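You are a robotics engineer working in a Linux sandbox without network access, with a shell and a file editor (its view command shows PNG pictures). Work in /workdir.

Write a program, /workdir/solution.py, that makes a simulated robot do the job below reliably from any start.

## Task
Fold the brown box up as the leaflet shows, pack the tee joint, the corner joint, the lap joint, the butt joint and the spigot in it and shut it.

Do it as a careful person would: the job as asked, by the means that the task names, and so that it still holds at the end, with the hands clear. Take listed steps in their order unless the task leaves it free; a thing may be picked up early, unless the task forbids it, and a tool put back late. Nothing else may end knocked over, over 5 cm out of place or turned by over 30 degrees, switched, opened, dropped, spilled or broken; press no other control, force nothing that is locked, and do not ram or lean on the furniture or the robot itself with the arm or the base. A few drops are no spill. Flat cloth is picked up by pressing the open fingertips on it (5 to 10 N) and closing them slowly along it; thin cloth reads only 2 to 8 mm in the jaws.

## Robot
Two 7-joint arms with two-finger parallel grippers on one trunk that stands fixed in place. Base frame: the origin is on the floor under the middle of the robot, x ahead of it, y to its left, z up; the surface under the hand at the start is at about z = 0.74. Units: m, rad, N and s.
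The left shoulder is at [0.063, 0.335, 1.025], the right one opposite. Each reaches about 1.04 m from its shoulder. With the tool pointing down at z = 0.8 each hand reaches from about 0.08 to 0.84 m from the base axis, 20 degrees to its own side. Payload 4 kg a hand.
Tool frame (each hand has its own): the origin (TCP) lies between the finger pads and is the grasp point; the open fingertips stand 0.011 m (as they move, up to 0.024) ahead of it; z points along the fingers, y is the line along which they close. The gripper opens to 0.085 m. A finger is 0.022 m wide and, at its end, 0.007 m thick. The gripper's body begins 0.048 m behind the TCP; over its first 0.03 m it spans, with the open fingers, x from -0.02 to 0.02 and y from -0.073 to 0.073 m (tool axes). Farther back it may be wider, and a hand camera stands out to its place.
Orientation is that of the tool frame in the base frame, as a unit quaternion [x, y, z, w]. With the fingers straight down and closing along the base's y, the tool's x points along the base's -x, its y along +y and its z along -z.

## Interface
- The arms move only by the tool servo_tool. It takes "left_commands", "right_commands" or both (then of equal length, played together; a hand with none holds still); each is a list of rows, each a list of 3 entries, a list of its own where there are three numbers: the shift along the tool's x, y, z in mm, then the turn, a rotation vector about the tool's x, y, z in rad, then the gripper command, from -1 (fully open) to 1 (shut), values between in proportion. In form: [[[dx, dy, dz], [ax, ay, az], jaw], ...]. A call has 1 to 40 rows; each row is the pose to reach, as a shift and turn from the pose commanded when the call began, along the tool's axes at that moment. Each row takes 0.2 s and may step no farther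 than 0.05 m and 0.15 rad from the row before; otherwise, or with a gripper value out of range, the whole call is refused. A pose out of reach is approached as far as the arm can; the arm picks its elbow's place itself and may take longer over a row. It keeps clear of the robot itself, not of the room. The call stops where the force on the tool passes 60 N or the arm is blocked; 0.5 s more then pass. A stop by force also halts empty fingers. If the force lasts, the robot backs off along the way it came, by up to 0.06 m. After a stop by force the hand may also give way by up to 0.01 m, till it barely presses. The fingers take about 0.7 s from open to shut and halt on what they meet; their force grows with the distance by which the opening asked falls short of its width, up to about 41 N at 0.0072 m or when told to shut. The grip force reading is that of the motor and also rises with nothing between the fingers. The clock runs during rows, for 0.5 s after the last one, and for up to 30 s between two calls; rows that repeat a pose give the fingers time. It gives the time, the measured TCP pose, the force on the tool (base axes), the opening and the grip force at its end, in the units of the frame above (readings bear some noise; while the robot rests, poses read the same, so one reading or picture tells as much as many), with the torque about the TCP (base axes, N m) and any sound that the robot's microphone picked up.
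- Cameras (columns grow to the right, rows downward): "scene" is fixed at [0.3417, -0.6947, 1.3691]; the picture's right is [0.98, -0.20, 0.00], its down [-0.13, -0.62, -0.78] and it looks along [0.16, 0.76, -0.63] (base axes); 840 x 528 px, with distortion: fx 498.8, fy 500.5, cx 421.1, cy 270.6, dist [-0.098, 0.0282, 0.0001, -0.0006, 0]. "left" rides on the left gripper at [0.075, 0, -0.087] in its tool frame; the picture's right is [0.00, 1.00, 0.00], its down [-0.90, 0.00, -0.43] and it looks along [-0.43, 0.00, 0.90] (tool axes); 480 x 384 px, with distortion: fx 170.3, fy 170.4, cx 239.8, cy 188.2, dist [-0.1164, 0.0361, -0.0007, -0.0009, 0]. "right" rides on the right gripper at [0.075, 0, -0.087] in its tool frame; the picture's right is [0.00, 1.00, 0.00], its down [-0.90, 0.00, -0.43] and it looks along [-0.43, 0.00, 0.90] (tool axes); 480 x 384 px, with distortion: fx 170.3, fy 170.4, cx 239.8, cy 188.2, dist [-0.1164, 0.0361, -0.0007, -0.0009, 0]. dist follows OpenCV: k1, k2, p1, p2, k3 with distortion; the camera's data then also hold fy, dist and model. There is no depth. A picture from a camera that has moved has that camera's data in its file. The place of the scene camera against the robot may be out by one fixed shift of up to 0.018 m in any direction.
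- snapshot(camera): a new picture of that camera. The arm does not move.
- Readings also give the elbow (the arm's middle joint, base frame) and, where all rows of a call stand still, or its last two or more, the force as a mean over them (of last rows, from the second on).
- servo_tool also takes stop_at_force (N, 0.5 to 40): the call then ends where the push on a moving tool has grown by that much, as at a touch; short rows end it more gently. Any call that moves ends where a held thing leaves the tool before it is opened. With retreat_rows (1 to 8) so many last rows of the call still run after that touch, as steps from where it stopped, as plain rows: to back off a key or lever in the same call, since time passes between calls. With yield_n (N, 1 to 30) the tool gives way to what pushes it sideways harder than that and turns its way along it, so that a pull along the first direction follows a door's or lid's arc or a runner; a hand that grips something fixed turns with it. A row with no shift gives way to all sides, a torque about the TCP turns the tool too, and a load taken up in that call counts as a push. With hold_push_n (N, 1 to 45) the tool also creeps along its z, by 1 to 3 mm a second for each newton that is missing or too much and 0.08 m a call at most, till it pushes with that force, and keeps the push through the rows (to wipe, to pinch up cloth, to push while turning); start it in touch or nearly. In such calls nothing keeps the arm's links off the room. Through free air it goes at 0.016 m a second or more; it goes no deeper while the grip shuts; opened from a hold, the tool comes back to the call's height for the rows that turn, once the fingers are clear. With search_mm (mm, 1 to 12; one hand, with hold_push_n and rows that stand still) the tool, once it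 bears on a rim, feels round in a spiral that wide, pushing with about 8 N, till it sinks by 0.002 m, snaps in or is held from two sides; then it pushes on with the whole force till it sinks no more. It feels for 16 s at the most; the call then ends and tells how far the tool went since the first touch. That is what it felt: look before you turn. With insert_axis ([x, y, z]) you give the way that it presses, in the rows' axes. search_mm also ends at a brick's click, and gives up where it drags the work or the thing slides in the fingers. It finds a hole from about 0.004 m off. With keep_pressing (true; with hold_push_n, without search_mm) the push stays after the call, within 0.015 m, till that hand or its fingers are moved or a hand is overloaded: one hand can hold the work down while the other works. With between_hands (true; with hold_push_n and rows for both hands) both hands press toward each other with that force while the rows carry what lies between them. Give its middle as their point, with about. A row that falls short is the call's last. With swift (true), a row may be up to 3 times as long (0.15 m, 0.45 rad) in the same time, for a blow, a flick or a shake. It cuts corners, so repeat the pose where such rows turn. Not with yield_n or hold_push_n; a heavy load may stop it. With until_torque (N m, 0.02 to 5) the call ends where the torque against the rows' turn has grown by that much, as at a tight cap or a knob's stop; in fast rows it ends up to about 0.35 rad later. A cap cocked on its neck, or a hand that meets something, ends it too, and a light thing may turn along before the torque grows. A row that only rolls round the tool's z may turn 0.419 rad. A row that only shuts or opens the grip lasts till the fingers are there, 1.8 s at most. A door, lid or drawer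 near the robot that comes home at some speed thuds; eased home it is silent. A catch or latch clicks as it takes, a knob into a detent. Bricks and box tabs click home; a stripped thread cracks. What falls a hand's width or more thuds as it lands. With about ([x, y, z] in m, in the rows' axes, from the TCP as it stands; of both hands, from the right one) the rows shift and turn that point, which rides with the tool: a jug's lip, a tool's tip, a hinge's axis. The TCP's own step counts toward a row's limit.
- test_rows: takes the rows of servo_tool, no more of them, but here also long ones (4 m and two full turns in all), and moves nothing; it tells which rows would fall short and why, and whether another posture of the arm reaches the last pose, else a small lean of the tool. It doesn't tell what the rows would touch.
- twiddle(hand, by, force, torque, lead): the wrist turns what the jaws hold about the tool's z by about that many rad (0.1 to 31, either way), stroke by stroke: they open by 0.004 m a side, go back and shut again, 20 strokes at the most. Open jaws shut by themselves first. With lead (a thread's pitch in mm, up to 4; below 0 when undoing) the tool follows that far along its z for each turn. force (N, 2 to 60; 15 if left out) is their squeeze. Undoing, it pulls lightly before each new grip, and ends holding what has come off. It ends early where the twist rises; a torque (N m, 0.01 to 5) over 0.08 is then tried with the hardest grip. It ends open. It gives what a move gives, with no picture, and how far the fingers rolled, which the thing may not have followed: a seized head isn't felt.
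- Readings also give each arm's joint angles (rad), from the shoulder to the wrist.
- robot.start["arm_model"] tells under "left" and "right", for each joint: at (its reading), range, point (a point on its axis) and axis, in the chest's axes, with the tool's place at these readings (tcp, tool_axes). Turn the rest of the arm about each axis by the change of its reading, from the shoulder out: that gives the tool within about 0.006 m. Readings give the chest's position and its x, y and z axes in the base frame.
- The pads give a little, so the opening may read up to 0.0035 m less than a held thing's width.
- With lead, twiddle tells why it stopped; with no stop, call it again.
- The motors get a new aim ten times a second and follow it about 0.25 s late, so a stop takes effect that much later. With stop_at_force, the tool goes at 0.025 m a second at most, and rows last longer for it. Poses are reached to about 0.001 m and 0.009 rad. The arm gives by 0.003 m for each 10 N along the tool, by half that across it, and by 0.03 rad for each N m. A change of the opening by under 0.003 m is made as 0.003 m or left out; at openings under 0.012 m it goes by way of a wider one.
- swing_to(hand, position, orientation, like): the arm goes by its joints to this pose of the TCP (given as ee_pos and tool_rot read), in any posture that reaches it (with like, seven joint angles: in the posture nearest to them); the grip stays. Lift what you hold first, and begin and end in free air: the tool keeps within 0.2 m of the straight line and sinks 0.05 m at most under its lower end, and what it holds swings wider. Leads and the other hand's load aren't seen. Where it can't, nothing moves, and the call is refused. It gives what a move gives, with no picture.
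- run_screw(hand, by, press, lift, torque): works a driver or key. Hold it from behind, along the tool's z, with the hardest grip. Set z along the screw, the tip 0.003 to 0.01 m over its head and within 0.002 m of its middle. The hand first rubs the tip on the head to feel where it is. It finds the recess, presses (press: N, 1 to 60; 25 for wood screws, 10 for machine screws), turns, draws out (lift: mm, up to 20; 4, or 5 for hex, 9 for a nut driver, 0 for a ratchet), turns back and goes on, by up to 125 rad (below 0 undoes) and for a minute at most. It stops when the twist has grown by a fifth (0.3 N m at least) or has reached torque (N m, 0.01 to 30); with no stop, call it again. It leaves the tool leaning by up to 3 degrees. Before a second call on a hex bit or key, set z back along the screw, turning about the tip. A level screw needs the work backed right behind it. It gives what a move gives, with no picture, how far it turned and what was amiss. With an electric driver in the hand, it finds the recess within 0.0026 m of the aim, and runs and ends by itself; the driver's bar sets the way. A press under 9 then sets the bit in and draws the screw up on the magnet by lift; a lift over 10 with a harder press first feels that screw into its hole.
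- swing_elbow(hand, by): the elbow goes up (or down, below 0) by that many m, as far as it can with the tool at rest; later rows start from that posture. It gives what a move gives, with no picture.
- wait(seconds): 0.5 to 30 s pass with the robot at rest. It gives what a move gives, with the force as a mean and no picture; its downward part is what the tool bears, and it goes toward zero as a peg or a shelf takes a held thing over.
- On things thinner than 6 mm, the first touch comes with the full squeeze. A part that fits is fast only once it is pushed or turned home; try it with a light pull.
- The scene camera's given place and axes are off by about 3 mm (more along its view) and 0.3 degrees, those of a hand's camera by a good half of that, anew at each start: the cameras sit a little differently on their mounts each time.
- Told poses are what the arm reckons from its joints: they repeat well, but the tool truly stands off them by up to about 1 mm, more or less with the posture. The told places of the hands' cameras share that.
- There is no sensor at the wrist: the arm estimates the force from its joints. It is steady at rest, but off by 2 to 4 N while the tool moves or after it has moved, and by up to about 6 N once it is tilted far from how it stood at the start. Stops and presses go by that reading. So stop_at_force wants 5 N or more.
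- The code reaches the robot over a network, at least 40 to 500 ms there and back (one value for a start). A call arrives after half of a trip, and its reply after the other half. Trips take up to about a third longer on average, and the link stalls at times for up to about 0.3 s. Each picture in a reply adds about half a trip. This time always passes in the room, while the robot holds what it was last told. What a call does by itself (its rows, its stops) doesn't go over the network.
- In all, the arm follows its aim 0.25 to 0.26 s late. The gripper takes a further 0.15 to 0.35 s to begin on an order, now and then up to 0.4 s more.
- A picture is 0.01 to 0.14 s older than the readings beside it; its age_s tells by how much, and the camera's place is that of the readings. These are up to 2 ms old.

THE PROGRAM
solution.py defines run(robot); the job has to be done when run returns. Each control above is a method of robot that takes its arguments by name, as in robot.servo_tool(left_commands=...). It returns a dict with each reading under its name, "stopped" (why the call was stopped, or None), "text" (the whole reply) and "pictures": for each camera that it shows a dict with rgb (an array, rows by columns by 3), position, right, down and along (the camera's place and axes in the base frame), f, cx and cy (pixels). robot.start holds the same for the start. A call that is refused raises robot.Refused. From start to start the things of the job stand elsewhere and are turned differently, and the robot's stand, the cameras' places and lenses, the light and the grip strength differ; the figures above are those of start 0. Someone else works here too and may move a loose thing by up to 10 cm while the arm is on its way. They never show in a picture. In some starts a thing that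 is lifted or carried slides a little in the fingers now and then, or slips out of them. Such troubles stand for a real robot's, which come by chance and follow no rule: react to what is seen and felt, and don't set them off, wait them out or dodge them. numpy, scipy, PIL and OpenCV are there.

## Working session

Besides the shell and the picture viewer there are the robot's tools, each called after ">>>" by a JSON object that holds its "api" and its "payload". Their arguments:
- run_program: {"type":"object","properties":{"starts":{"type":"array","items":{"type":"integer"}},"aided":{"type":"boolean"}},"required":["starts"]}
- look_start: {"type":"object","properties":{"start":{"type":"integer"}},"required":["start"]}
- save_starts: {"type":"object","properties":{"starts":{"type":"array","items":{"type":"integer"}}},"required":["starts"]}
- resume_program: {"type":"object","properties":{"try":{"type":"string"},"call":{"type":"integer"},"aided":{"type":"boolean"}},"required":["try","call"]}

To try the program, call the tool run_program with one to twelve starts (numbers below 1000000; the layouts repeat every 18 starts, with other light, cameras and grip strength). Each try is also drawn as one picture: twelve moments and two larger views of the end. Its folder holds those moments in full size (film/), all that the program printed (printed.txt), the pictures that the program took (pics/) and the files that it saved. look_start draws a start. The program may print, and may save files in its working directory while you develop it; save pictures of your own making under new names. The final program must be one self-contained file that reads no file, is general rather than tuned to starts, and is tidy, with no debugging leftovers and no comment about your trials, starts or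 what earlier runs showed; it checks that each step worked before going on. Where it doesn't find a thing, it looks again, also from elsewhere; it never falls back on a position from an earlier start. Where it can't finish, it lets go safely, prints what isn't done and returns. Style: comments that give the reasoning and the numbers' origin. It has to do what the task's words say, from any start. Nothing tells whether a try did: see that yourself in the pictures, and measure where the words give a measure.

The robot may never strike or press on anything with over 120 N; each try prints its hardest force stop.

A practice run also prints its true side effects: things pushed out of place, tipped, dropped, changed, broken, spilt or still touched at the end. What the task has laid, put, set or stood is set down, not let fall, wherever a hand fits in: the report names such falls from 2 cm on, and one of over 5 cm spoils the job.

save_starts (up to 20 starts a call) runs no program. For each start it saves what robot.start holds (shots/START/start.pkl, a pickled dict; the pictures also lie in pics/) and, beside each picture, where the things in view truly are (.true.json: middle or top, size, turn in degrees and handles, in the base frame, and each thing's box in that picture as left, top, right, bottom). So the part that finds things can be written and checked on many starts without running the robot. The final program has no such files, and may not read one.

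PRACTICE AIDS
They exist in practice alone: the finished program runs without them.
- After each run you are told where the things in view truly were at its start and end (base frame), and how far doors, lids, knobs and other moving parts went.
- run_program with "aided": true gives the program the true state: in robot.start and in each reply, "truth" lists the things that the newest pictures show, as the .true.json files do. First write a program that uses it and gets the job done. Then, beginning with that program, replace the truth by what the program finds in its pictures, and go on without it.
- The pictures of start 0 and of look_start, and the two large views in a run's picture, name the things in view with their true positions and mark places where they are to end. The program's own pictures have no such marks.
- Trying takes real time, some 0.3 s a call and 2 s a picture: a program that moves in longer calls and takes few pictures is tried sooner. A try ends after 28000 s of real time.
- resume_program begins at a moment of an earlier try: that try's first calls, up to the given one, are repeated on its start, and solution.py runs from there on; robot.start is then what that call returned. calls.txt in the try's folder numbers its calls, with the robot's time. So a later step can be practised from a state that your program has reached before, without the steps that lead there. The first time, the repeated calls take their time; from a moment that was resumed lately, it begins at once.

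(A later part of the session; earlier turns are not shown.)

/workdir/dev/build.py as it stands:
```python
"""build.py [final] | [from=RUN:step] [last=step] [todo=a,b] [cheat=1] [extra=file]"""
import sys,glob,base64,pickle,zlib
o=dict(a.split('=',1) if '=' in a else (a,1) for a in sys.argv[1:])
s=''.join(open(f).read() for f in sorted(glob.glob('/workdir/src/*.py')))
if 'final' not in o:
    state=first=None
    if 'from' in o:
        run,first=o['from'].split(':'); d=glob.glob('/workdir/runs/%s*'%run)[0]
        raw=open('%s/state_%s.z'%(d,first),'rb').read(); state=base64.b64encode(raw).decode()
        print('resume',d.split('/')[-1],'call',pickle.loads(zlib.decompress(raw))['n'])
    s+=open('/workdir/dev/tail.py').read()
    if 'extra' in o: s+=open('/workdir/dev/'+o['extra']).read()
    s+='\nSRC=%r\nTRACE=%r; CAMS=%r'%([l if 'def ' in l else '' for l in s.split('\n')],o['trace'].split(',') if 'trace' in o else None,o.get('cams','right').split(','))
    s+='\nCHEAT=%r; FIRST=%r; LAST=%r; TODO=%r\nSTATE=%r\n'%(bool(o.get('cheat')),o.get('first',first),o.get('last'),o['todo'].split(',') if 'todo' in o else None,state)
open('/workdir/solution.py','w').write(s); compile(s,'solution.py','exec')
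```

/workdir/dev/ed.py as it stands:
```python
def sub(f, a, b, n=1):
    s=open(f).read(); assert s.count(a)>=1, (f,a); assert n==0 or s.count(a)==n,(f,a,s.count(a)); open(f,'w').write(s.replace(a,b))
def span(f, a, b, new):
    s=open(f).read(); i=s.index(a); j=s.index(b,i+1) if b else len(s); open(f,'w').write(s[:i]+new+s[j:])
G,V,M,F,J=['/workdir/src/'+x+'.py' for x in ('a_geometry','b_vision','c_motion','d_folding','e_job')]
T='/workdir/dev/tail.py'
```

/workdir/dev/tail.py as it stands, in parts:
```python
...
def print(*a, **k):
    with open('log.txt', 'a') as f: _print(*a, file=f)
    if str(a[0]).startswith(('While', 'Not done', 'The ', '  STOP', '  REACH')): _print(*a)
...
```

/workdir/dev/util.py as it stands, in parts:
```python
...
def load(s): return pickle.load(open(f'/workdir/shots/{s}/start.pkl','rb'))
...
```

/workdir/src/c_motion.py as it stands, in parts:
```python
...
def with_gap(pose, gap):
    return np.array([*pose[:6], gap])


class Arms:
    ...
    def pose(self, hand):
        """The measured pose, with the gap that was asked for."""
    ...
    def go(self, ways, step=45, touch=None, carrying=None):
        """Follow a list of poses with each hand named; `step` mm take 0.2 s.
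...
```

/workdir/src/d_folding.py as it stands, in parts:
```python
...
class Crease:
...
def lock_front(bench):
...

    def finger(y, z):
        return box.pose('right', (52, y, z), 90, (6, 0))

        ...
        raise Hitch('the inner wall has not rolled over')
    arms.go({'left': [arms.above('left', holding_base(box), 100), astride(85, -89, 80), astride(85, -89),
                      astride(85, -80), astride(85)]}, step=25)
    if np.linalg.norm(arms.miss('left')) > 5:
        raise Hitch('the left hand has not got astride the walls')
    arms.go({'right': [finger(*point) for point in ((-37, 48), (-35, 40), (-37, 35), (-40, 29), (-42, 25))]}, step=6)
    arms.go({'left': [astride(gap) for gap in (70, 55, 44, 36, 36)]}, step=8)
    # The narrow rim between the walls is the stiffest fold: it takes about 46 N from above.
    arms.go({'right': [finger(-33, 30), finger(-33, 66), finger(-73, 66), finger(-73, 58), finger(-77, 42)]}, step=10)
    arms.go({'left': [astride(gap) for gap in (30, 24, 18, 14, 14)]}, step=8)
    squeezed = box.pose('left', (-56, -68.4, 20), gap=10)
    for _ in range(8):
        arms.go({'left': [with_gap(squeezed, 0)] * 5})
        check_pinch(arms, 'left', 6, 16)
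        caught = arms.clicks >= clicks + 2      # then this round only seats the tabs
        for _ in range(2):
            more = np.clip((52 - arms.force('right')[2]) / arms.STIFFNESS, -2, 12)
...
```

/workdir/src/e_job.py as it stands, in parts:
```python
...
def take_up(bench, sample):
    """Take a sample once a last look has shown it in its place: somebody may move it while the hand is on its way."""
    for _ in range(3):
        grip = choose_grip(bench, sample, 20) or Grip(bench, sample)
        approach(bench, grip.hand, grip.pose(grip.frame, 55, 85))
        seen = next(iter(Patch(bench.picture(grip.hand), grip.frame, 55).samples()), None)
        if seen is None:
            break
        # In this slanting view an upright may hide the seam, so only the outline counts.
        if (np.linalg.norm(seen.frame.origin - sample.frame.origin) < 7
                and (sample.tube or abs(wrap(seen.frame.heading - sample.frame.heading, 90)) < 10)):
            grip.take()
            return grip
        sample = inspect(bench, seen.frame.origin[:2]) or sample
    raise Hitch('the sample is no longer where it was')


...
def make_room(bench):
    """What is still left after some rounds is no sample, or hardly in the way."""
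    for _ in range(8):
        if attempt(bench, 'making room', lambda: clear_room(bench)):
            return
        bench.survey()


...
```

```bash
cd /workdir; for s in 140 142; do echo "#### $s"; sed -n '/== fold_front/,$p' runs/067_start$s/log.txt | cut -c1-180; done; echo "### 146";  sed -n '/== fold_front/,/== crease/p' runs/067_start146/log.txt | cut -c1-180; echo "### 143"; cat runs/067_start143/log.txt | cut -c1-180 | grep -v "^  moved"
```

```text
#### 140
== fold_front 100 real 341
look 115 t=263 [451.7   0.5] -0.0 front=35 inner=0 n 294 0 | err [-0.3  0.5] -0.0  front=35 inner=58 rs=92 rbe=92 rfe=89 ls=92 lbe=89 lfe=89
== latch 115 real 396
While locking the front wall: the left hand reads 16 mm, not 6 to 16
look 133 t=312 [465.9  41.2] -0.5 front=72 n 246 1 | err [-0.1 -0.8] -0.5  front=52 rim=22 inner=80 rs=92 rbe=92 rfe=89 ls=92 lbe=88 lfe=89
survey 145 [452.5  41.7 739.8] -0.1 limits 332.5 755.0 [ 407. -279.] [422. 318.] [453. 393.] [ 650. -373.] [673. 335.]
While locking the front wall: the left hand reads 50 mm, not 6 to 16
look 164 t=384 [455.3  45.3] 0.1 front=163 n 273 0 | err [0.3 0.3] 0.1  front=52 rim=19 inner=80 rs=92 rbe=92 rfe=89 ls=92 lbe=88 lfe=89
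== crease_lid 164 real 609
While sliding the box: the left hand reads 3 mm, not 6 to 14
look 173 t=401 [457.9  87.4] -6.9  n 277 0 | err [-0.1 -0.6] 0.1  front=52 rim=19 inner=80 rs=92 rbe=92 rfe=89 ls=92 lbe=88 lfe=89
survey 185 [422.8  92.2 739.8] -7.1 limits 332.5 650.0 [ 407. -280.] [422. 318.] [453. 393.] [ 650. -373.] [673. 335.]
While sliding the box: the left hand reads 0 mm, not 6 to 14
look 194 t=439 [436.2  90.2] -4.7  n 86 53 | err [-38.8   5.2] 3.3 tilt front=47 rim=17 inner=62 rs=92 rbe=91 rfe=88 ls=92 lbe=88 lfe=88
survey 206 [433.5  90.7 739.8] -7.6 limits 332.5 660.0 [ 407. -279.] [423. 319.] [453. 393.] [ 650. -372.] [673. 335.]
look 210 t=464 [446.2  89.5] -4.3  n 91 45 | err [-28.8   4.5] 3.7 tilt front=26 rim=22 inner=78 rs=92 rbe=91 rfe=88 ls=92 lbe=88 lfe=88
survey 222 [433.8  90.6 739.8] -7.5 limits 332.5 660.0 [ 407. -279.] [423. 318.] [453. 393.] [ 650. -373.] [673. 335.]
look 226 t=489 [445.4  89.2] -4.6  n 81 44 | err [-29.6   4.2] 3.4 tilt front=26 rim=22 inner=78 rs=92 rbe=91 rfe=88 ls=92 lbe=88 lfe=88
Not done: the box does not look as it should 
real 768
#### 142
== fold_front 111 real 367
  aim off left [-0.7  0.5  1.6 -0.1  0.1 -0.2  0. ]
look 126 t=320 [421.3   3.3] -0.1 front=38 inner=56 n 359 0 | err [-0.7  0.3] -0.1  front=36 inner=57 rs=92 rbe=93 rfe=90 ls=92 lbe=90 lfe=90
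== latch 126 real 434
look 175 t=438 [423.7   7.5] 2.0 front=58 n 378 0 | err [-0.3  0.5] 0.0  front=51 rim=40 inner=79 rs=92 rbe=92 rfe=89 ls=92 lbe=89 lfe=89
While locking the front wall: the left hand reads 3 mm, not 6 to 16
  HEARD 190 thud
look 193 t=493 [445.9   6.5] 2.9 front=45 n 60 239 | err [  2.9 -58.5] -0.1  front=26 rim=32 inner=61 rs=92 rbe=92 rfe=89 ls=77 lbe=89 lfe=70
survey 205 [431.8  65.1 740.1] 3.0 limits 237.5 730.0 [ 346. -387.] [362. 313.] [456. 338.] [548. 307.] [ 585. -381.]
look 209 t=523 [442.8  65.5] 3.2 front=25 n 270 50 | err [-0.2  0.5] 0.2  front=26 rim=32 inner=61 rs=92 rbe=92 rfe=89 ls=77 lbe=89 lfe=70
survey 221 [431.8  65.  740.1] 3.0 limits 237.5 730.0 [ 346. -387.] [361. 314.] [456. 337.] [548. 307.] [ 585. -380.]
look 225 t=554 [442.7  65.5] 3.2 front=25 n 267 50 | err [-0.3  0.5] 0.2  front=26 rim=32 inner=61 rs=92 rbe=92 rfe=89 ls=77 lbe=89 lfe=70
Not done: the box does not look as it should 
real 823
### 146
== fold_front 92 real 346
look 107 t=286 [450.5  -1.6] -0.1 front=35 inner=58 n 423 0 | err [ 1.5 -0.6] -0.1  front=35 inner=58 rs=92 rbe=91 rfe=91 ls=92 lbe=91 lfe=91
== latch 107 real 409
  HEARD 124 click, click
  STOP 130 stopped in row 12 (right hand): the force on the tool passed its limit at 60 N (the readings are from after the stop); the commanded pose is now the m
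While locking the front wall: stopped in row 12 (right hand): the force on the tool passed its limit at 60 N (the readings are from after the stop); the commanded pose is now the m
look 136 t=368 [442.9  -3. ] -4.3 front=91 n 426 4 | err [ 1.9 -0. ] -0.3  front=89 rim=93 inner=86 rs=92 rbe=90 rfe=90 ls=92 lbe=91 lfe=90
== crease_lid 136 real 555
### 143
== place_blank 0 real 0
survey 17 [519.4 -52.2 739.6] 13.5 limits 337.5 840.0 [403. 211.] [ 485. -321.] [484. 306.] [ 671. -234.] [681. 233.]
look 21 t=37 [519.6 -51.8] 13.1  n 277 0 | err [1.6 0.2] -0.9  
look 29 t=56 [470.2  -0.2] 0.0  n 255 0 | err [ 1.2 -0.2] 0.0  
== fold_sides 29 real 83
look 40 t=91 [470.6  -0.9] 0.3 right side=97 n 277 3 | err [ 1.6 -0.9] 0.3  rs=93 rbe=-36 rfe=-36
look 51 t=126 [470.7  -0.6] 0.2 left side=96 n 266 6 | err [ 1.7 -0.6] 0.2  rs=93 rbe=-36 rfe=-36 ls=93 lbe=-35 lfe=-35
== fold_all_ears 51 real 186
look 63 t=148 [471.  -1.] 0.2 left front ear=80 left back ear=89 n 277 5 | err [ 2. -0.] 0.2  rs=93 rbe=-36 rfe=-36 ls=86 lbe=89 lfe=89
  STOP 70 stopped in row 9 (left hand): the force on the tool passed its limit at 60 N (the readings are from after the stop); the commanded pose is now the mea
While folding the right ears: stopped in row 9 (left hand): the force on the tool passed its limit at 60 N (the readings are from after the stop); the commanded pose is now the mea
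  aim off right [ 0.3 -2.2  0.2 -0.4 -0.6  0.2  0. ]
look 76 t=175 [479.6  14.8] 4.2 right front ear=108 right back ear=120 n 24 117 | err [  8.6 -22.2] -13.8  rs=92 rbe=-36 rfe=49 ls=86 lbe=88 lfe=88
survey 88 [473.3  36.6 739.6] 17.7 limits 337.5 605.0 [403. 211.] [ 485. -321.] [485. 306.] [ 671. -234.] [685. 250.]
look 92 t=199 [473.4  37. ] 17.3 right front ear=45 right back ear=54 n 307 0 | err [2.4 0. ] -0.7  rs=92 rbe=-36 rfe=49 ls=86 lbe=88 lfe=88
survey 104 [473.1  36.7 739.6] 17.7 limits 337.5 840.0 [403. 211.] [ 485. -321.] [485. 306.] [ 671. -234.] [685. 250.]
look 138 t=286 [473.2  36.9] 17.5 right front ear=78 right back ear=90 n 295 0 | err [ 2.2 -0.1] -0.5  rs=83 rbe=89 rfe=89 ls=86 lbe=88 lfe=88
look 144 t=293 [472.9  36.3] 17.5  n 347 0 | err [1.9 0.3] -0.5  rs=92 rbe=89 rfe=89 ls=92 lbe=88 lfe=88
== fold_front 144 real 413
  STOP 147 stopped in row 5 (right hand): the held thing left the tool; the commanded pose is now the measured one
  aim off left [ 0.2 -1.4 -1.6 -0.2  0.2  0.2  0. ]
look 160 t=328 [470.9  39.8] 17.9 front=33 inner=62 n 365 0 | err [ 1.9 -0.2] -0.1  front=36 inner=57 rs=92 rbe=89 rfe=89 ls=92 lbe=88 lfe=89
== latch 160 real 478
  HEARD 179 click, click
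  STOP 183 stopped in row 12 (right hand): the force on the tool passed its limit at 60 N (the readings are from after the stop); the commanded pose is now the m
While locking the front wall: stopped in row 12 (right hand): the force on the tool passed its limit at 60 N (the readings are from after the stop); the commanded pose is now the m
look 189 t=399 [466.8  35.6] 13.1 front=95 n 342 3 | err [ 1.8 -0.4] 0.1  front=89 rim=93 inner=86 rs=92 rbe=89 rfe=90 ls=92 lbe=88 lfe=90
== crease_lid 189 real 606
look 198 t=414 [389.7 -60.4] -0.2  n 280 0 | err [ 1.7 -0.4] -0.2  front=89 rim=93 inner=86 rs=92 rbe=89 rfe=90 ls=92 lbe=88 lfe=90
  aim off right [ 0.1 -0.6 -1.9 -0.2 -0.2 -0.2  0. ]
look 208 t=433 [389.3 -59.2] -0.5 flap=54 n 262 0 | err [2.3 0.8] -0.5  front=89 rim=93 inner=86 flap=51 rs=92 rbe=89 rfe=90 ls=92 lbe=88 lfe=90
look 220 t=465 [389.3 -59.6] -0.5 right wing=97 n 305 0 | err [2.3 0.4] -0.5  front=89 rim=93 inner=86 flap=51 rs=92 rbe=89 rfe=90 rw=93 ls=92 lbe=88 lfe=90
look 232 t=496 [389.1 -59.7] -0.5 left wing=97 n 342 0 | err [1.1 0.3] -0.5  front=89 rim=93 inner=86 flap=51 rs=92 rbe=89 rfe=90 rw=93 ls=92 lbe=88 lfe=90 lw=95
== fold_back 232 real 762
look 245 t=548 [388.7 -60.2] -0.6 back=44 n 333 0 | err [ 2.7 -0.2] 0.4  front=89 rim=93 inner=86 flap=51 rs=92 rbe=89 rfe=90 rw=93 ls=92 lbe=89 lfe=90 lw=95
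== pack_all 245 real 856
survey 257 [391.2 -59.9 739.6] -0.9 limits 337.5 602.5 [400. 245.] [ 414. -170.] [ 485. -321.] [484. 306.] [ 671. -234.] [705. 290.]
  hang 284 5.0 w 40.0
  hang 295 1.4 w 40.0
  hang 297 1.3 w 40.0
  hang 310 1.0 w 40.0
  hang 323 1.1 w 32.1
look 344 t=752 [405.8 -60.1] -0.3 back=67 n 264 18 | err [19.8 -0.1] 0.7  front=89 rim=85 inner=94 back=45 lid=22 flap=51 rs=92 rbe=89 rfe=90 rw=93 ls=92 lbe=89 lfe=90 lw=95
== shut 344 real 1092
While shutting the lid: the left hand reads 0 mm, not 6 to 14
  STOP 349 stopped in row 8 (left hand): the held thing left the tool; the commanded pose is now the measured one
look 354 t=768 [407.4 -65.2] 0.9 lid=-1 n 280 32 | err [19.4 -0.2] 0.9  front=89 rim=85 inner=94 back=45 lid=22 flap=51 rs=92 rbe=89 rfe=90 rw=93 ls=90 lbe=89 lfe=90 lw=95
survey 366 [401.5 -64.6 739.6] -0.1 limits 337.5 840.0 [ 421. -174.]
look 370 t=793 [407.4 -65.3] 0.8 lid=-0 n 285 31 | err [19.4 -0.3] 0.8  front=89 rim=92 inner=94 back=44 lid=22 flap=51 rs=92 rbe=89 rfe=90 rw=93 ls=90 lbe=89 lfe=90 lw=95
survey 382 [401.4 -64.5 739.6] -0.2 limits 337.5 840.0
look 386 t=818 [407.5 -65.1] 0.8 lid=-0 n 285 30 | err [19.5 -0.1] 0.8  front=89 rim=92 inner=94 back=44 lid=22 flap=51 rs=92 rbe=89 rfe=90 rw=93 ls=90 lbe=89 lfe=90 lw=95
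Not done: the box does not look as it should 
real 1180
```

```bash
cd /workdir; python3 - <<'E'
import pickle
s=pickle.load(open('/workdir/shots/0/start.pkl','rb'))
for h in ('right','left'): print([j['range'] for j in s['arm_model'][h]['joints']] if 'joints' in s['arm_model'][h] else s['arm_model'][h])
E
python3 dev/build.py from=067_start142:latch last=latch trace=lock_front cams=right
```

```text
{'at': [0.04503, 0.60179, -0.61313, 1.36467, 0.3454, 1.28334, 2.4665], 'range': [[-3.05433, 3.05433], [-2.19911, 2.19911], [-3.05433, 3.05433], [0.03491, 2.53073], [-3.05433, 3.05433], [-2.04204, 2.04204], [-3.05433, 3.05433]], 'point': [[0.06, -0.33, -0.1284], [0.0602, -0.3354, 0.0], [0.1795, -0.3364, 0.1734], [0.2952, -0.326, 0.3489], [0.4482, -0.1963, 0.2917], [0.5275, -0.1329, 0.2615], [0.5272, -0.1327, 0.0941]], 'axis': [[0.0, 0.0, 1.0], [-0.045, 0.999, 0.0], [-0.5656, -0.0255, -0.8243], [-0.5106, 0.7957, 0.3257], [-0.7497, -0.5975, 0.2845], [-0.623, 0.7822, 0.0012], [0.0016, -0.0003, 1.0]], 'slides': [False, False, False, False, False, False, False], 'tcp': [0.5269, -0.1327, -0.048], 'tool_axes': [[-1.0, 0.0024, 0.0016], [0.0024, 1.0, 0.0003], [-0.0016, 0.0003, -1.0]]}
{'at': [0.4941, 0.55536, 0.95033, 1.3926, -0.4489, 1.41913, -2.69112], 'range': [[-3.05433, 3.05433], [-2.19911, 2.19911], [-3.05433, 3.05433], [0.03491, 2.53073], [-3.05433, 3.05433], [-2.04204, 2.04204], [-3.05433, 3.05433]], 'point': [[0.06, 0.33, -0.1284], [0.0626, 0.3347, 0.0], [0.1632, 0.2877, 0.1788], [0.263, 0.2298, 0.3548], [0.4507, 0.3141, 0.3205], [0.545, 0.3595, 0.3045], [0.5451, 0.3593, 0.1371]], 'axis': [[0.0, 0.0, -1.0], [0.4742, 0.8804, 0.0], [0.4642, -0.2501, 0.8497], [-0.3329, 0.8397, 0.429], [0.8901, 0.43, -0.1511], [-0.435, 0.9004, -0.0001], [0.0, -0.0001, -1.0]], 'slides': [False,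 False, False, False, False, False, False], 'tcp': [0.5451, 0.3593, -0.005], 'tool_axes': [[-1.0, 0.0003, 0.0], [0.0003, 1.0, -0.0001], [0.0, -0.0001, -1.0]]}
resume 067_start142 call 126
```

>>> {"api": "resume_program", "payload": {"try": "067_start142", "call": 126, "aided": true}}

```text
start 142: the program ran to its end; ended at 467 s after 92 calls; force stops 0; side effects: none; picture: runs/068_start142/film.png
truly, at the start (base frame, m): brown box middle [0.579, -0.003, 0.741], turned 173.0 degrees; tee joint middle [0.548, 0.305, 0.75], turned -78.0 degrees; brown box inside top [0.579, -0.004, 0.743], turned 173.0 degrees; corner joint middle [0.282, 0.068, 0.75], turned -150.0 degrees; lap joint middle [0.403, 0.178, 0.748], turned 69.0 degrees; butt joint middle [0.583, -0.38, 0.747], turned -137.0 degrees; spigot middle [0.346, -0.392, 0.75], turned 131.0 degrees; brown box right front ear middle [0.466, 0.11, 0.741], turned to -0.0 degrees (shut 90.0, open 0.0); brown box lid middle [0.556, -0.187, 0.741], turned to 0.0 degrees (shut 90.0, open 0.0); brown box wall top middle [0.594, 0.12, 0.741], turned to -0.0 degrees (shut 90.0, open 0.0); brown box inner wall middle [0.597, 0.146, 0.741], turned to -0.0 degrees (shut 90.0, open 0.0); brown box right lid wing middle [0.441, -0.176, 0.741], turned to 0.0 degrees (shut 90.0, open 0.0); brown box front wall middle [0.59, 0.092, 0.741], turned to -0.0 degrees (shut 90.0, open 0.0); brown box lid flap middle [0.545, -0.273, 0.741], turned to 0.0 degrees (shut 90.0, open 0.0); brown box right side middle [0.454, 0.013, 0.741], turned to 0.0 degrees (shut 90.0, open 0.0); brown box back wall middle [0.567, -0.098, 0.741], turned to -0.0 degrees (shut 90.0, open 0.0)
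truly, at the end (base frame, m): brown box middle [0.423, 0.01, 0.741], turned -90.0 degrees; tee joint middle [0.548, 0.305, 0.75], turned -78.0 degrees; brown box inside top [0.425, 0.01, 0.743], turned -90.0 degrees; corner joint middle [0.362, 0.31, 0.75], turned -150.0 degrees; lap joint middle [0.456, 0.333, 0.748], turned 69.0 degrees; butt joint middle [0.583, -0.38, 0.747], turned -137.0 degrees; spigot middle [0.346, -0.392, 0.75], turned 131.0 degrees; brown box left side middle [0.424, 0.111, 0.766], turned to 91.7 degrees (shut 90.0, open 0.0); brown box right side middle [0.422, -0.09, 0.766], turned to 91.7 degrees (shut 90.0, open 0.0); brown box left back ear middle [0.492, 0.084, 0.765], turned to 89.5 degrees (shut 90.0, open 0.0); brown box right back ear middle [0.49, -0.064, 0.765], turned to 92.4 degrees (shut 90.0, open 0.0); brown box right front ear middle [0.354, -0.061, 0.765], turned to 89.0 degrees (shut 90.0, open 0.0); brown box inner wall middle [0.345, 0.011, 0.789], turned to 79.9 degrees (shut 90.0, open 0.0); brown box wall top middle [0.322, 0.011, 0.783], turned to 40.2 degrees (shut 90.0, open 0.0); brown box front wall middle [0.336, 0.011, 0.761], turned to 51.8 degrees (shut 90.0, open 0.0); brown box back wall middle [0.519, 0.01, 0.742], turned to 0.2 degrees (shut 90.0, open 0.0)
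truly, parts that move: brown box right front ear turns from 90 (shut) to 0 (open) degrees: -0 at the start, -63.3 to 172 on the way, 89 at the end; brown box lid turns from 90 (shut) to 0 (open) degrees: 0 at the start, 0 to 0.4 on the way, 0 at the end; brown box wall top turns from 90 (shut) to 0 (open) degrees: -0 at the start, -0.6 to 71.5 on the way, 40.2 at the end; brown box inner wall turns from 90 (shut) to 0 (open) degrees: -0 at the start, -0 to 136.5 on the way, 79.9 at the end; brown box right lid wing turns from 90 (shut) to 0 (open) degrees: 0 at the start, 0 to 0.1 on the way, 0.1 at the end; brown box front wall turns from 90 (shut) to 0 (open) degrees: -0 at the start, -0.4 to 90.7 on the way, 51.8 at the end; brown box lid flap turns from 90 (shut) to 0 (open) degrees: 0 at the start, 0 to 0 on the way, -0 at the end; brown box right side turns from 90 (shut) to 0 (open) degrees: 0 at the start, -0.1 to 156 on the way, 91.7 at the end
Not done: locking the front wall has not worked
```

```bash
cd /workdir; cat runs/068_start142/log.txt | cut -c1-150 | sed 's/lock_front//; s/ w0.0//'
```

```text
== latch 126 real 0
 130 :12 r m[ 0 -1  0] F[ 1 -4  0] l m[ 4  5 14] F[ 0  2 30] w0.0 [422   3   0]  front=90 rim=2 inner=57
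 133 :16 r m[0 0 1] F[ 1 -1  5] l m[ 4  5 14] F[ 0  2 30] w0.0 [422   3   0]  front=90 rim=7 inner=90
 135 :19 r m[0 0 1] F[ 2 -1  4] l m[-1  0 -1] F[0 0 1] w85.1 [422   3   0]  front=90 rim=7 inner=90
 137 :23 r m[-1  3  2] F[0 1 7] l m[-1 -1 -1] F[0 0 1] w85.1 [422   3   0]  front=88 rim=10 inner=132
 139 :24 r m[-1  2  1] F[0 1 3] l m[0 0 0] F[ 0  1 -1] w35.9 [423   1  -2]  front=89 rim=8 inner=134
 141 :26 r m[-1  3 15] F[ 7  0 34] l m[ 0 -1  0] F[2 2 0] w36.5 [422   1  -2] tilt front=88 rim=8 inner=134
 143 :27 r m[-1  5 14] F[ 4  2 32] l m[0 1 0] F[1 5 0] w19.2 [419   4  -1] tilt front=91 rim=25 inner=135
 145 :30 r m[-1  5 13] F[ 4  3 29] l m[ 0 -1  0] F[-1  2  0] w12.0 [419   4   0] tilt front=91 rim=49 inner=126
 147 :36 r m[-2  6 23] F[ 7  0 49] l m[ 0 -2 -1] F[-1 -1  0] w9.1 [419   4  -1]  front=91 rim=58 inner=121
 149 :36 r m[-2  7 24] F[ 7  0 51] l m[ 0 -2 -1] F[-2 -1  0] w9.1 [419   4  -1]  front=90 rim=59 inner=120
 151 :38 r m[-2  7 23] F[ 6  0 50] l m[0 0 0] F[ 2  1 -2] w14.8 [419   5  -1] tilt front=90 rim=70 inner=101
 153 :30 r m[-3  7 23] F[ 7  2 49] l m[ 0 -2  0] F[ 2 -1 -1] w9.1 [419   5  -1]  front=90 rim=70 inner=110
 155 :36 r m[-3  7 24] F[ 7  1 51] l m[ 0 -2  0] F[ 2 -1 -1] w9.1 [419   5  -1]  front=90 rim=70 inner=110
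 157 :36 r m[-3  7 24] F[ 7  0 53] l m[ 0 -2  0] F[ 1 -1 -1] w9.1 [419   5  -1]  front=90 rim=70 inner=110
 159 :38 r m[-3  7 25] F[ 7  0 53] l m[0 0 0] F[ 0  1 -1] w14.8 [419   5  -1]  front=90 rim=70 inner=109
 161 :30 r m[-3  7 25] F[ 7  1 53] l m[ 0 -2  0] F[ 0 -1 -1] w9.1 [419   5  -1]  front=90 rim=70 inner=110
 163 :36 r m[-4  7 24] F[ 7  1 53] l m[ 0 -2  0] F[ 1 -2 -1] w9.1 [419   5  -1]  front=90 rim=70 inner=110
 165 :36 r m[-4  7 23] F[ 7  1 51] l m[ 0 -2  0] F[ 1 -2 -1] w9.1 [419   5  -1]  front=90 rim=70 inner=110
 167 :38 r m[-4  6 23] F[ 6  0 52] l m[ 0 -1  0] F[ 0  1 -1] w14.8 [419   6  -1]  front=90 rim=70 inner=109
 169 :30 r m[-4  7 24] F[ 6  1 51] l m[ 0 -2 -1] F[ 1 -2  0] w9.1 [419   6  -1]  front=90 rim=70 inner=110
 171 :36 r m[-4  7 24] F[ 6  2 52] l m[ 0 -2 -1] F[ 1 -2  0] w9.1 [419   6  -1]  front=90 rim=70 inner=110
 173 :36 r m[-4  7 24] F[ 6  1 51] l m[ 0 -2 -1] F[ 1 -2  0] w9.1 [419   6  -1]  front=90 rim=70 inner=110
 175 :38 r m[-4  7 24] F[ 5  1 52] l m[ 0 -1 -1] F[1 0 0] w14.8 [419   6  -1]  front=90 rim=71 inner=108
 177 :30 r m[-5  7 24] F[ 5  2 51] l m[ 0 -2  0] F[ 1 -1  0] w9.7 [419   6  -1]  front=90 rim=71 inner=109
 179 :36 r m[-5  7 24] F[ 5  2 51] l m[ 0 -2  0] F[ 1 -1  0] w9.7 [419   6  -1]  front=90 rim=71 inner=109
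 181 :36 r m[-5  7 25] F[ 5  2 53] l m[ 0 -2  0] F[ 1 -1  0] w9.7 [419   6  -1]  front=90 rim=71 inner=109
 183 :38 r m[-5  7 25] F[ 4  0 53] l m[ 0 -1  0] F[ 1 -1 -1] w14.8 [419   7  -1]  front=90 rim=71 inner=107
 185 :30 r m[-5  7 25] F[ 4  1 53] l m[ 0 -2  0] F[ 0 -2  2] w9.7 [419   7  -1]  front=90 rim=71 inner=109
 187 :36 r m[-5  7 24] F[ 4  1 53] l m[ 0 -2  0] F[ 0 -2  2] w9.7 [419   7  -1]  front=90 rim=71 inner=109
 189 :36 r m[-5  7 24] F[ 2  2 50] l m[ 0 -2  0] F[ 1 -2  3] w9.7 [419   7  -1]  front=90 rim=71 inner=109
 191 :38 r m[-5  6 24] F[ 3  1 50] l m[ 0 -1 -1] F[1 1 0] w14.8 [419   7  -1] tilt front=90 rim=71 inner=107
 193 :30 r m[-5  7 24] F[ 3  1 49] l m[ 0 -2 -1] F[ 3 -1  1] w9.7 [419   7  -1]  front=90 rim=71 inner=109
 195 :36 r m[-5  7 25] F[ 3  1 51] l m[ 0 -2 -1] F[ 3 -1  2] w9.7 [419   7  -1]  front=90 rim=71 inner=109
 197 :36 r m[-5  7 26] F[ 4  1 54] l m[ 0 -2 -1] F[ 2 -2  1] w9.7 [419   7  -1]  front=90 rim=71 inner=109
 199 :38 r m[-5  7 26] F[ 3  0 54] l m[0 0 0] F[1 0 1] w14.8 [419   7  -1]  front=90 rim=72 inner=107
 201 :30 r m[-5  7 26] F[ 2  0 53] l m[ 0 -1 -1] F[ 1 -2  1] w9.7 [419   7  -1]  front=90 rim=71 inner=109
 203 :36 r m[-5  7 25] F[ 2  1 53] l m[ 0 -1 -1] F[ 1 -2  3] w9.7 [419   7  -1]  front=90 rim=71 inner=109
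 205 :36 r m[-6  7 25] F[ 2  1 51] l m[ 0 -1 -1] F[ 0 -2  3] w9.7 [419   7  -1]  front=90 rim=71 inner=109
 207 :38 r m[-6  6 25] F[ 2 -1 51] l m[1 0 0] F[0 0 0] w14.8 [419   8  -1]  front=90 rim=71 inner=108
 209 :42 r m[-1 -1  0] F[1 0 2] l m[1 0 0] F[1 1 0] w15.6 [418   6  -1]  front=89 rim=62 inner=108
 211 :43 r m[-1 -1  0] F[1 1 2] l m[1 1 0] F[1 1 1] w30.4 [418   6  -1]  front=88 rim=52 inner=102
look 216 t=460 [423.2  11.1] -0.3 front=58 n 388 0 | err [0.2 1.1] -0.3  front=52 rim=40 inner=80 rs=92 rbe=92 rfe=89 ls=92 lbe=90 lfe=89
Not done: locking the front wall has not worked 
real 276
```

```bash
cd /workdir; python3 - <<'E'
exec(open('/workdir/dev/ed.py').read())
sub(F,"""    def finger(y, z):
        return box.pose('right', (52, y, z), 90, (6, 0))""","""    def finger(y, z, lean=0):
        return box.pose('right', (52, y, z), 90, (6, lean))""")
sub(F,"finger(-73, 66), finger(-73, 58), finger(-77, 42)]","finger(-71, 66, 15), finger(-71, 59, 15), finger(-75, 43, 15)]")
sub(F,"for _ in range(8):\n        arms.go({'left': [with_gap(squeezed, 0)] * 5})","for _ in range(3):\n        arms.go({'left': [with_gap(squeezed, 0)] * 5})")
E
python3 dev/build.py from=067_start142:latch last=latch trace=lock_front cams=right
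```

```text
resume 067_start142 call 126
```

>>> {"api": "resume_program", "payload": {"try": "067_start142", "call": 126, "aided": true}}

```text
start 142: the program ran to its end; ended at 442 s after 56 calls; force stops 0; side effects: none; picture: runs/069_start142/film.png
truly, at the start (base frame, m): brown box middle [0.579, -0.003, 0.741], turned 173.0 degrees; tee joint middle [0.548, 0.305, 0.75], turned -78.0 degrees; brown box inside top [0.579, -0.004, 0.743], turned 173.0 degrees; corner joint middle [0.282, 0.068, 0.75], turned -150.0 degrees; lap joint middle [0.403, 0.178, 0.748], turned 69.0 degrees; butt joint middle [0.583, -0.38, 0.747], turned -137.0 degrees; spigot middle [0.346, -0.392, 0.75], turned 131.0 degrees; brown box right front ear middle [0.466, 0.11, 0.741], turned to -0.0 degrees (shut 90.0, open 0.0); brown box lid middle [0.556, -0.187, 0.741], turned to 0.0 degrees (shut 90.0, open 0.0); brown box wall top middle [0.594, 0.12, 0.741], turned to -0.0 degrees (shut 90.0, open 0.0); brown box inner wall middle [0.597, 0.146, 0.741], turned to -0.0 degrees (shut 90.0, open 0.0); brown box right lid wing middle [0.441, -0.176, 0.741], turned to 0.0 degrees (shut 90.0, open 0.0); brown box front wall middle [0.59, 0.092, 0.741], turned to -0.0 degrees (shut 90.0, open 0.0); brown box lid flap middle [0.545, -0.273, 0.741], turned to 0.0 degrees (shut 90.0, open 0.0); brown box right side middle [0.454, 0.013, 0.741], turned to 0.0 degrees (shut 90.0, open 0.0); brown box back wall middle [0.567, -0.098, 0.741], turned to -0.0 degrees (shut 90.0, open 0.0)
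truly, at the end (base frame, m): brown box middle [0.446, 0.044, 0.741], turned -93.0 degrees; tee joint middle [0.548, 0.305, 0.75], turned -78.0 degrees; brown box inside top [0.447, 0.044, 0.743], turned -93.0 degrees; corner joint middle [0.362, 0.31, 0.75], turned -150.0 degrees; lap joint middle [0.456, 0.333, 0.748], turned 69.0 degrees; butt joint middle [0.583, -0.38, 0.747], turned -137.0 degrees; spigot middle [0.346, -0.392, 0.75], turned 131.0 degrees; brown box inner wall middle [0.365, 0.048, 0.794], turned to 80.5 degrees (shut 90.0, open 0.0); brown box left side middle [0.45, 0.145, 0.766], turned to 91.9 degrees (shut 90.0, open 0.0); brown box left back ear middle [0.517, 0.114, 0.765], turned to 89.4 degrees (shut 90.0, open 0.0); brown box right side middle [0.441, -0.057, 0.766], turned to 91.9 degrees (shut 90.0, open 0.0); brown box right back ear middle [0.509, -0.033, 0.765], turned to 92.2 degrees (shut 90.0, open 0.0); brown box left front ear middle [0.38, 0.119, 0.765], turned to 89.2 degrees (shut 90.0, open 0.0); brown box wall top middle [0.344, 0.049, 0.783], turned to 27.0 degrees (shut 90.0, open 0.0); brown box right front ear middle [0.374, -0.024, 0.765], turned to 89.2 degrees (shut 90.0, open 0.0); brown box front wall middle [0.359, 0.048, 0.76], turned to 51.6 degrees (shut 90.0, open 0.0)
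truly, parts that move: brown box right front ear turns from 90 (shut) to 0 (open) degrees: -0 at the start, -0 to 90.3 on the way, 89.2 at the end; brown box lid turns from 90 (shut) to 0 (open) degrees: 0 at the start, 0 to 0 on the way, 0 at the end; brown box wall top turns from 90 (shut) to 0 (open) degrees: -0 at the start, -0 to 56.2 on the way, 27 at the end; brown box inner wall turns from 90 (shut) to 0 (open) degrees: -0 at the start, -0 to 138.2 on the way, 80.5 at the end; brown box right lid wing turns from 90 (shut) to 0 (open) degrees: 0 at the start, 0 to 0 on the way, 0 at the end; brown box front wall turns from 90 (shut) to 0 (open) degrees: -0 at the start, -0 to 90.7 on the way, 51.6 at the end; brown box lid flap turns from 90 (shut) to 0 (open) degrees: 0 at the start, 0 to 0 on the way, 0 at the end; brown box right side turns from 90 (shut) to 0 (open) degrees: 0 at the start, 0 to 92 on the way, 91.9 at the end
While locking the front wall: the left hand reads 16 mm, not 6 to 16
Not done: locking the front wall has not worked
```

```bash
cd /workdir; cat runs/069_start142/log.txt | cut -c1-150 | sed 's/lock_front//; s/ w0.0//' | tail -n +7
```

```text
 141 :26 r m[-1  4 13] F[ 2  1 30] l m[0 0 0] F[1 3 3] w36.5 [422   1  -2] tilt front=88 rim=8 inner=133
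 143 :27 r m[-1  7  6] F[ 0  5 12] l m[ 0 -2 -1] F[ 0 -1 -1] w20.7 [415   3  -1] tilt front=91 rim=21 inner=137
 145 :30 r m[-1  7  5] F[ 0  7 10] l m[ 0 -3 -1] F[ 0 -3  2] w16.0 [415   2  -1] tilt front=91 rim=36 inner=131
While locking the front wall: the left hand reads 16 mm, not 6 to 16
  HEARD 149 thud
  aim off left [ 0.7 -0.2 -1.7  0.1  0.1 -0.   0. ]
look 152 t=378 [410.9  21.2] -2.6 front=96 n 134 92 | err [-35.1 -22.8] 0.4  front=52 rim=27 inner=80 rs=92 rbe=92 rfe=89 ls=92 lbe=89 lfe=89
survey 164 [456.2  43.6 740.1] -2.5 limits 237.5 727.5 [ 346. -387.] [361. 315.] [457. 338.] [548. 307.] [ 585. -381.]
look 168 t=410 [444.8  44.5] -2.4 front=59 n 344 0 | err [-1.2  0.5] 0.6  front=52 rim=27 inner=80 rs=92 rbe=92 rfe=89 ls=92 lbe=89 lfe=89
survey 180 [443.2  44.2 740.1] -2.6 limits 237.5 727.5 [ 346. -387.] [360. 315.] [457. 338.] [548. 307.] [ 585. -381.]
Not done: locking the front wall has not worked 
real 184
```

```bash
cd /workdir; wc -l src/*.py; cat src/a_geometry.py
```

```text
  186 src/a_geometry.py
  316 src/b_vision.py
  253 src/c_motion.py
  361 src/d_folding.py
  368 src/e_job.py
 1484 total
"""Fold the brown mailer box, pack the five weld samples in it and shut it.

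Lengths are in mm and angles in degrees, except at the robot's interface.

The box frame has its origin on the table under the middle of the box's base; y points to the
lid and x to the right. The blank is first turned so that its lid points away from the robot.
Every fold is then a fixed path in that frame, and the hand cameras find the frame anew
and check the result between the folds.

Creased card springs back: a crease stays elastic up to about 14 degrees, and beyond that it
comes to rest at about 0.6 of the angle at which it was held for some seconds. A panel that
has to stand by itself is therefore bent to about 160 degrees and held there.
"""
import math

import cv2
import numpy as np
from scipy.optimize import least_squares, linear_sum_assignment
from scipy.spatial.transform import Rotation

SIDE = {'right': 1, 'left': -1}          # sign of the box's x on each hand's side
OTHER = {'right': 'left', 'left': 'right'}
REACH = 720         # from the shoulder to the wrist, a little short of the stretched arm
NEAREST = 255       # the same, with the elbow bent nearly to its stop


class Hitch(Exception):
    """Something was seen or felt that should not be; the step can be tried again."""


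class Unfinished(Exception):
    """A step has failed, and trying it again has not helped."""


def sind(angle):
    return math.sin(math.radians(angle))


def cosd(angle):
    return math.cos(math.radians(angle))


def wrap(angle, period=360):
    return (angle + period / 2) % period - period / 2


def turn(x=0.0, y=0.0, z=0.0):
    """The matrix of a rotation vector given in degrees."""
    return Rotation.from_rotvec(np.radians([x, y, z])).as_matrix()


def shoulder(hand):
    return np.array([63, -SIDE[hand] * 335])


def from_shoulder(hand, point):
    return np.asarray(point)[:2] - shoulder(hand)


def bearing(hand, point):
    x, y = from_shoulder(hand, point)
    return math.degrees(math.atan2(y, x))


def in_reach(hand, point):
    """With the fingers down on the table, the wrist is about level with the shoulder."""
    return NEAREST < np.linalg.norm(from_shoulder(hand, point)) < REACH - 5


def own_hand(point):
    return 'left' if point[1] > 0 else 'right'


def hand_for(point):
    own = own_hand(point)
    return OTHER[own] if in_reach(OTHER[own], point) and not in_reach(own, point) else own


# --------------------------------------------------------------------------------------
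# The blank, as measured in rectified pictures of it
# --------------------------------------------------------------------------------------

CARD = 3.0          # thickness; the hinges lie in the middle of the card
HALF_X = 101.6      # middle of the base to the hinges of the sides
HALF_Y = 71.7       # middle of the base to the hinges of the front and back walls
WALL = 48.0         # height of the walls
EAR_Y = 68.2        # middle of the base to the hinges of the ears
LID_X = 97.0        # middle of the lid to the hinges of its wings
LID = 133.0         # depth of the lid
WING = 40.5         # width of a wing
FLAP = 39.0         # depth of the tuck flap
INNER = 52.0        # top of the front wall to the free edge of the inner wall
TOP = WALL + CARD   # height of the finished box


def make_panels():
    """name: (parent, a point on the hinge, the way from the hinge across the panel, outline)"""
    def both(*half):
        return [*half, *((-x, y) for x, y in reversed(half))]

    top, lid, edge = HALF_Y + WALL, HALF_Y + WALL + LID, HALF_X + WALL
    rim = top + 6.6
    panels = {
        'base': (None, (0, 0), (0, 1), both((HALF_X, -HALF_Y), (HALF_X, HALF_Y))),
        'front': ('base', (0, -HALF_Y), (0, -1), both((HALF_X, -top), (HALF_X, -HALF_Y))),
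        'rim': ('front', (0, -top), (0, -1), both((98, -rim), (98, -top))),
        'inner': ('rim', (0, -rim), (0, -1), both((95.5, -top - INNER), (98, -rim))),
        'back': ('base', (0, HALF_Y), (0, 1), both((HALF_X, HALF_Y), (HALF_X, top))),
        'lid': ('back', (0, top), (0, 1), both((LID_X, top), (LID_X, lid))),
        'flap': ('lid', (0, lid), (0, 1), both((91.5, lid), (80.5, lid + FLAP))),
    }
    for hand, s in SIDE.items():
        def own(*points):
            return [(s * x, y) for x, y in points]

        side = hand + ' side'
        panels[side] = ('base', (s * HALF_X, 0), (s, 0),
                        own((HALF_X, -EAR_Y), (edge, -EAR_Y), (edge, EAR_Y), (HALF_X, EAR_Y)))
        for name, e, end in (('back', 1, 123), ('front', -1, 126.6)):
            panels[f'{hand} {name} ear'] = (side, (0, e * EAR_Y), (0, e), own(
                (104, e * EAR_Y), (148, e * EAR_Y), (148, e * (end - 20)), (138, e * end), (104, e * end)))
        panels[hand + ' wing'] = ('lid', (s * LID_X, 0), (s, 0), own(
            (LID_X, 122), (108, 128), (117, 137), (127, 150), (LID_X + WING, 171),
            (LID_X + WING, 229), (LID_X, 245.5)))
        panels[hand + ' tab'] = ('inner', (0, -rim), (0, -1), own((39, -175), (73, -175), (73, -160), (39, -160)))
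    return panels


PANELS = make_panels()


class Frame:
    """An upright frame on the table; heading is the bearing of its y from the robot's x."""

    def __init__(self, x, y, z, heading):
        self.origin = np.array([x, y, z], float)
        self.heading = heading
        self.axes = turn(z=heading - 90)

    def world(self, points):
        return self.origin + np.asarray(points, float) @ self.axes.T

    def local(self, points):
        return (np.asarray(points, float) - self.origin) @ self.axes

    def shifted(self, x, y, turned=0):
        return Frame(*self.world((x, y, 0)), self.heading + turned)

    def pose(self, hand, at, cam=90, lean=(0, 0), gap=0, touch=(0, 0)):
        """The hand's pose that puts a point of the fingertips at `at`.

        cam is the side on which the hand's camera rides: 0 toward y, 90 outward, -90 inward
        and -180 toward -y. lean tips the wrist toward x and y. gap is the opening. touch is
        the offset of the touching point from the middle between the tips, along x and y.
        """
        lean = self.axes[:2, :2] @ lean
        offset = turn(-lean[1], lean[0]) @ self.axes @ [*touch, -tip_ahead(gap)]
        return np.array([*(self.world(at) - offset), self.heading - SIDE[hand] * cam, *lean, gap])


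def tip_ahead(gap):
    """How far the fingertips stand ahead of the TCP: they ride on links 57.5 long, which
    gives the 11 (open) to 24 (shut) of the gripper's data."""
    return math.sqrt(57.5 ** 2 - (gap / 2 - 5.7) ** 2) - 33.4


def corners(box, folds):
    """Each panel's corners, on both faces, in the base frame, with the hinges at `folds`."""
    placed, found = {None: (box.axes, box.origin)}, {}
    for name, (parent, hinge, across, outline) in PANELS.items():
        axes, origin = placed[parent]
        angle = folds.get(name, 0)
        if angle:
            fold, pivot = turn(across[1] * angle, -across[0] * angle), np.array([*hinge, CARD / 2])
            axes, origin = axes @ fold, origin + axes @ (pivot - fold @ pivot)
        placed[name] = axes, origin
        found[name] = origin + np.array([(x, y, z) for z in (0, CARD) for x, y in outline]) @ axes.T
    return found


def lid_point(back, lid, along, off=0.0):
    """Box (y, z) of a point `along` the lid from its hinge and `off` it to the outside."""
    slope = back + lid
    return np.array([HALF_Y + WALL * cosd(back) + along * cosd(slope) + off * sind(slope),
                     CARD / 2 + WALL * sind(back) + along * sind(slope) - off * cosd(slope)])
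```

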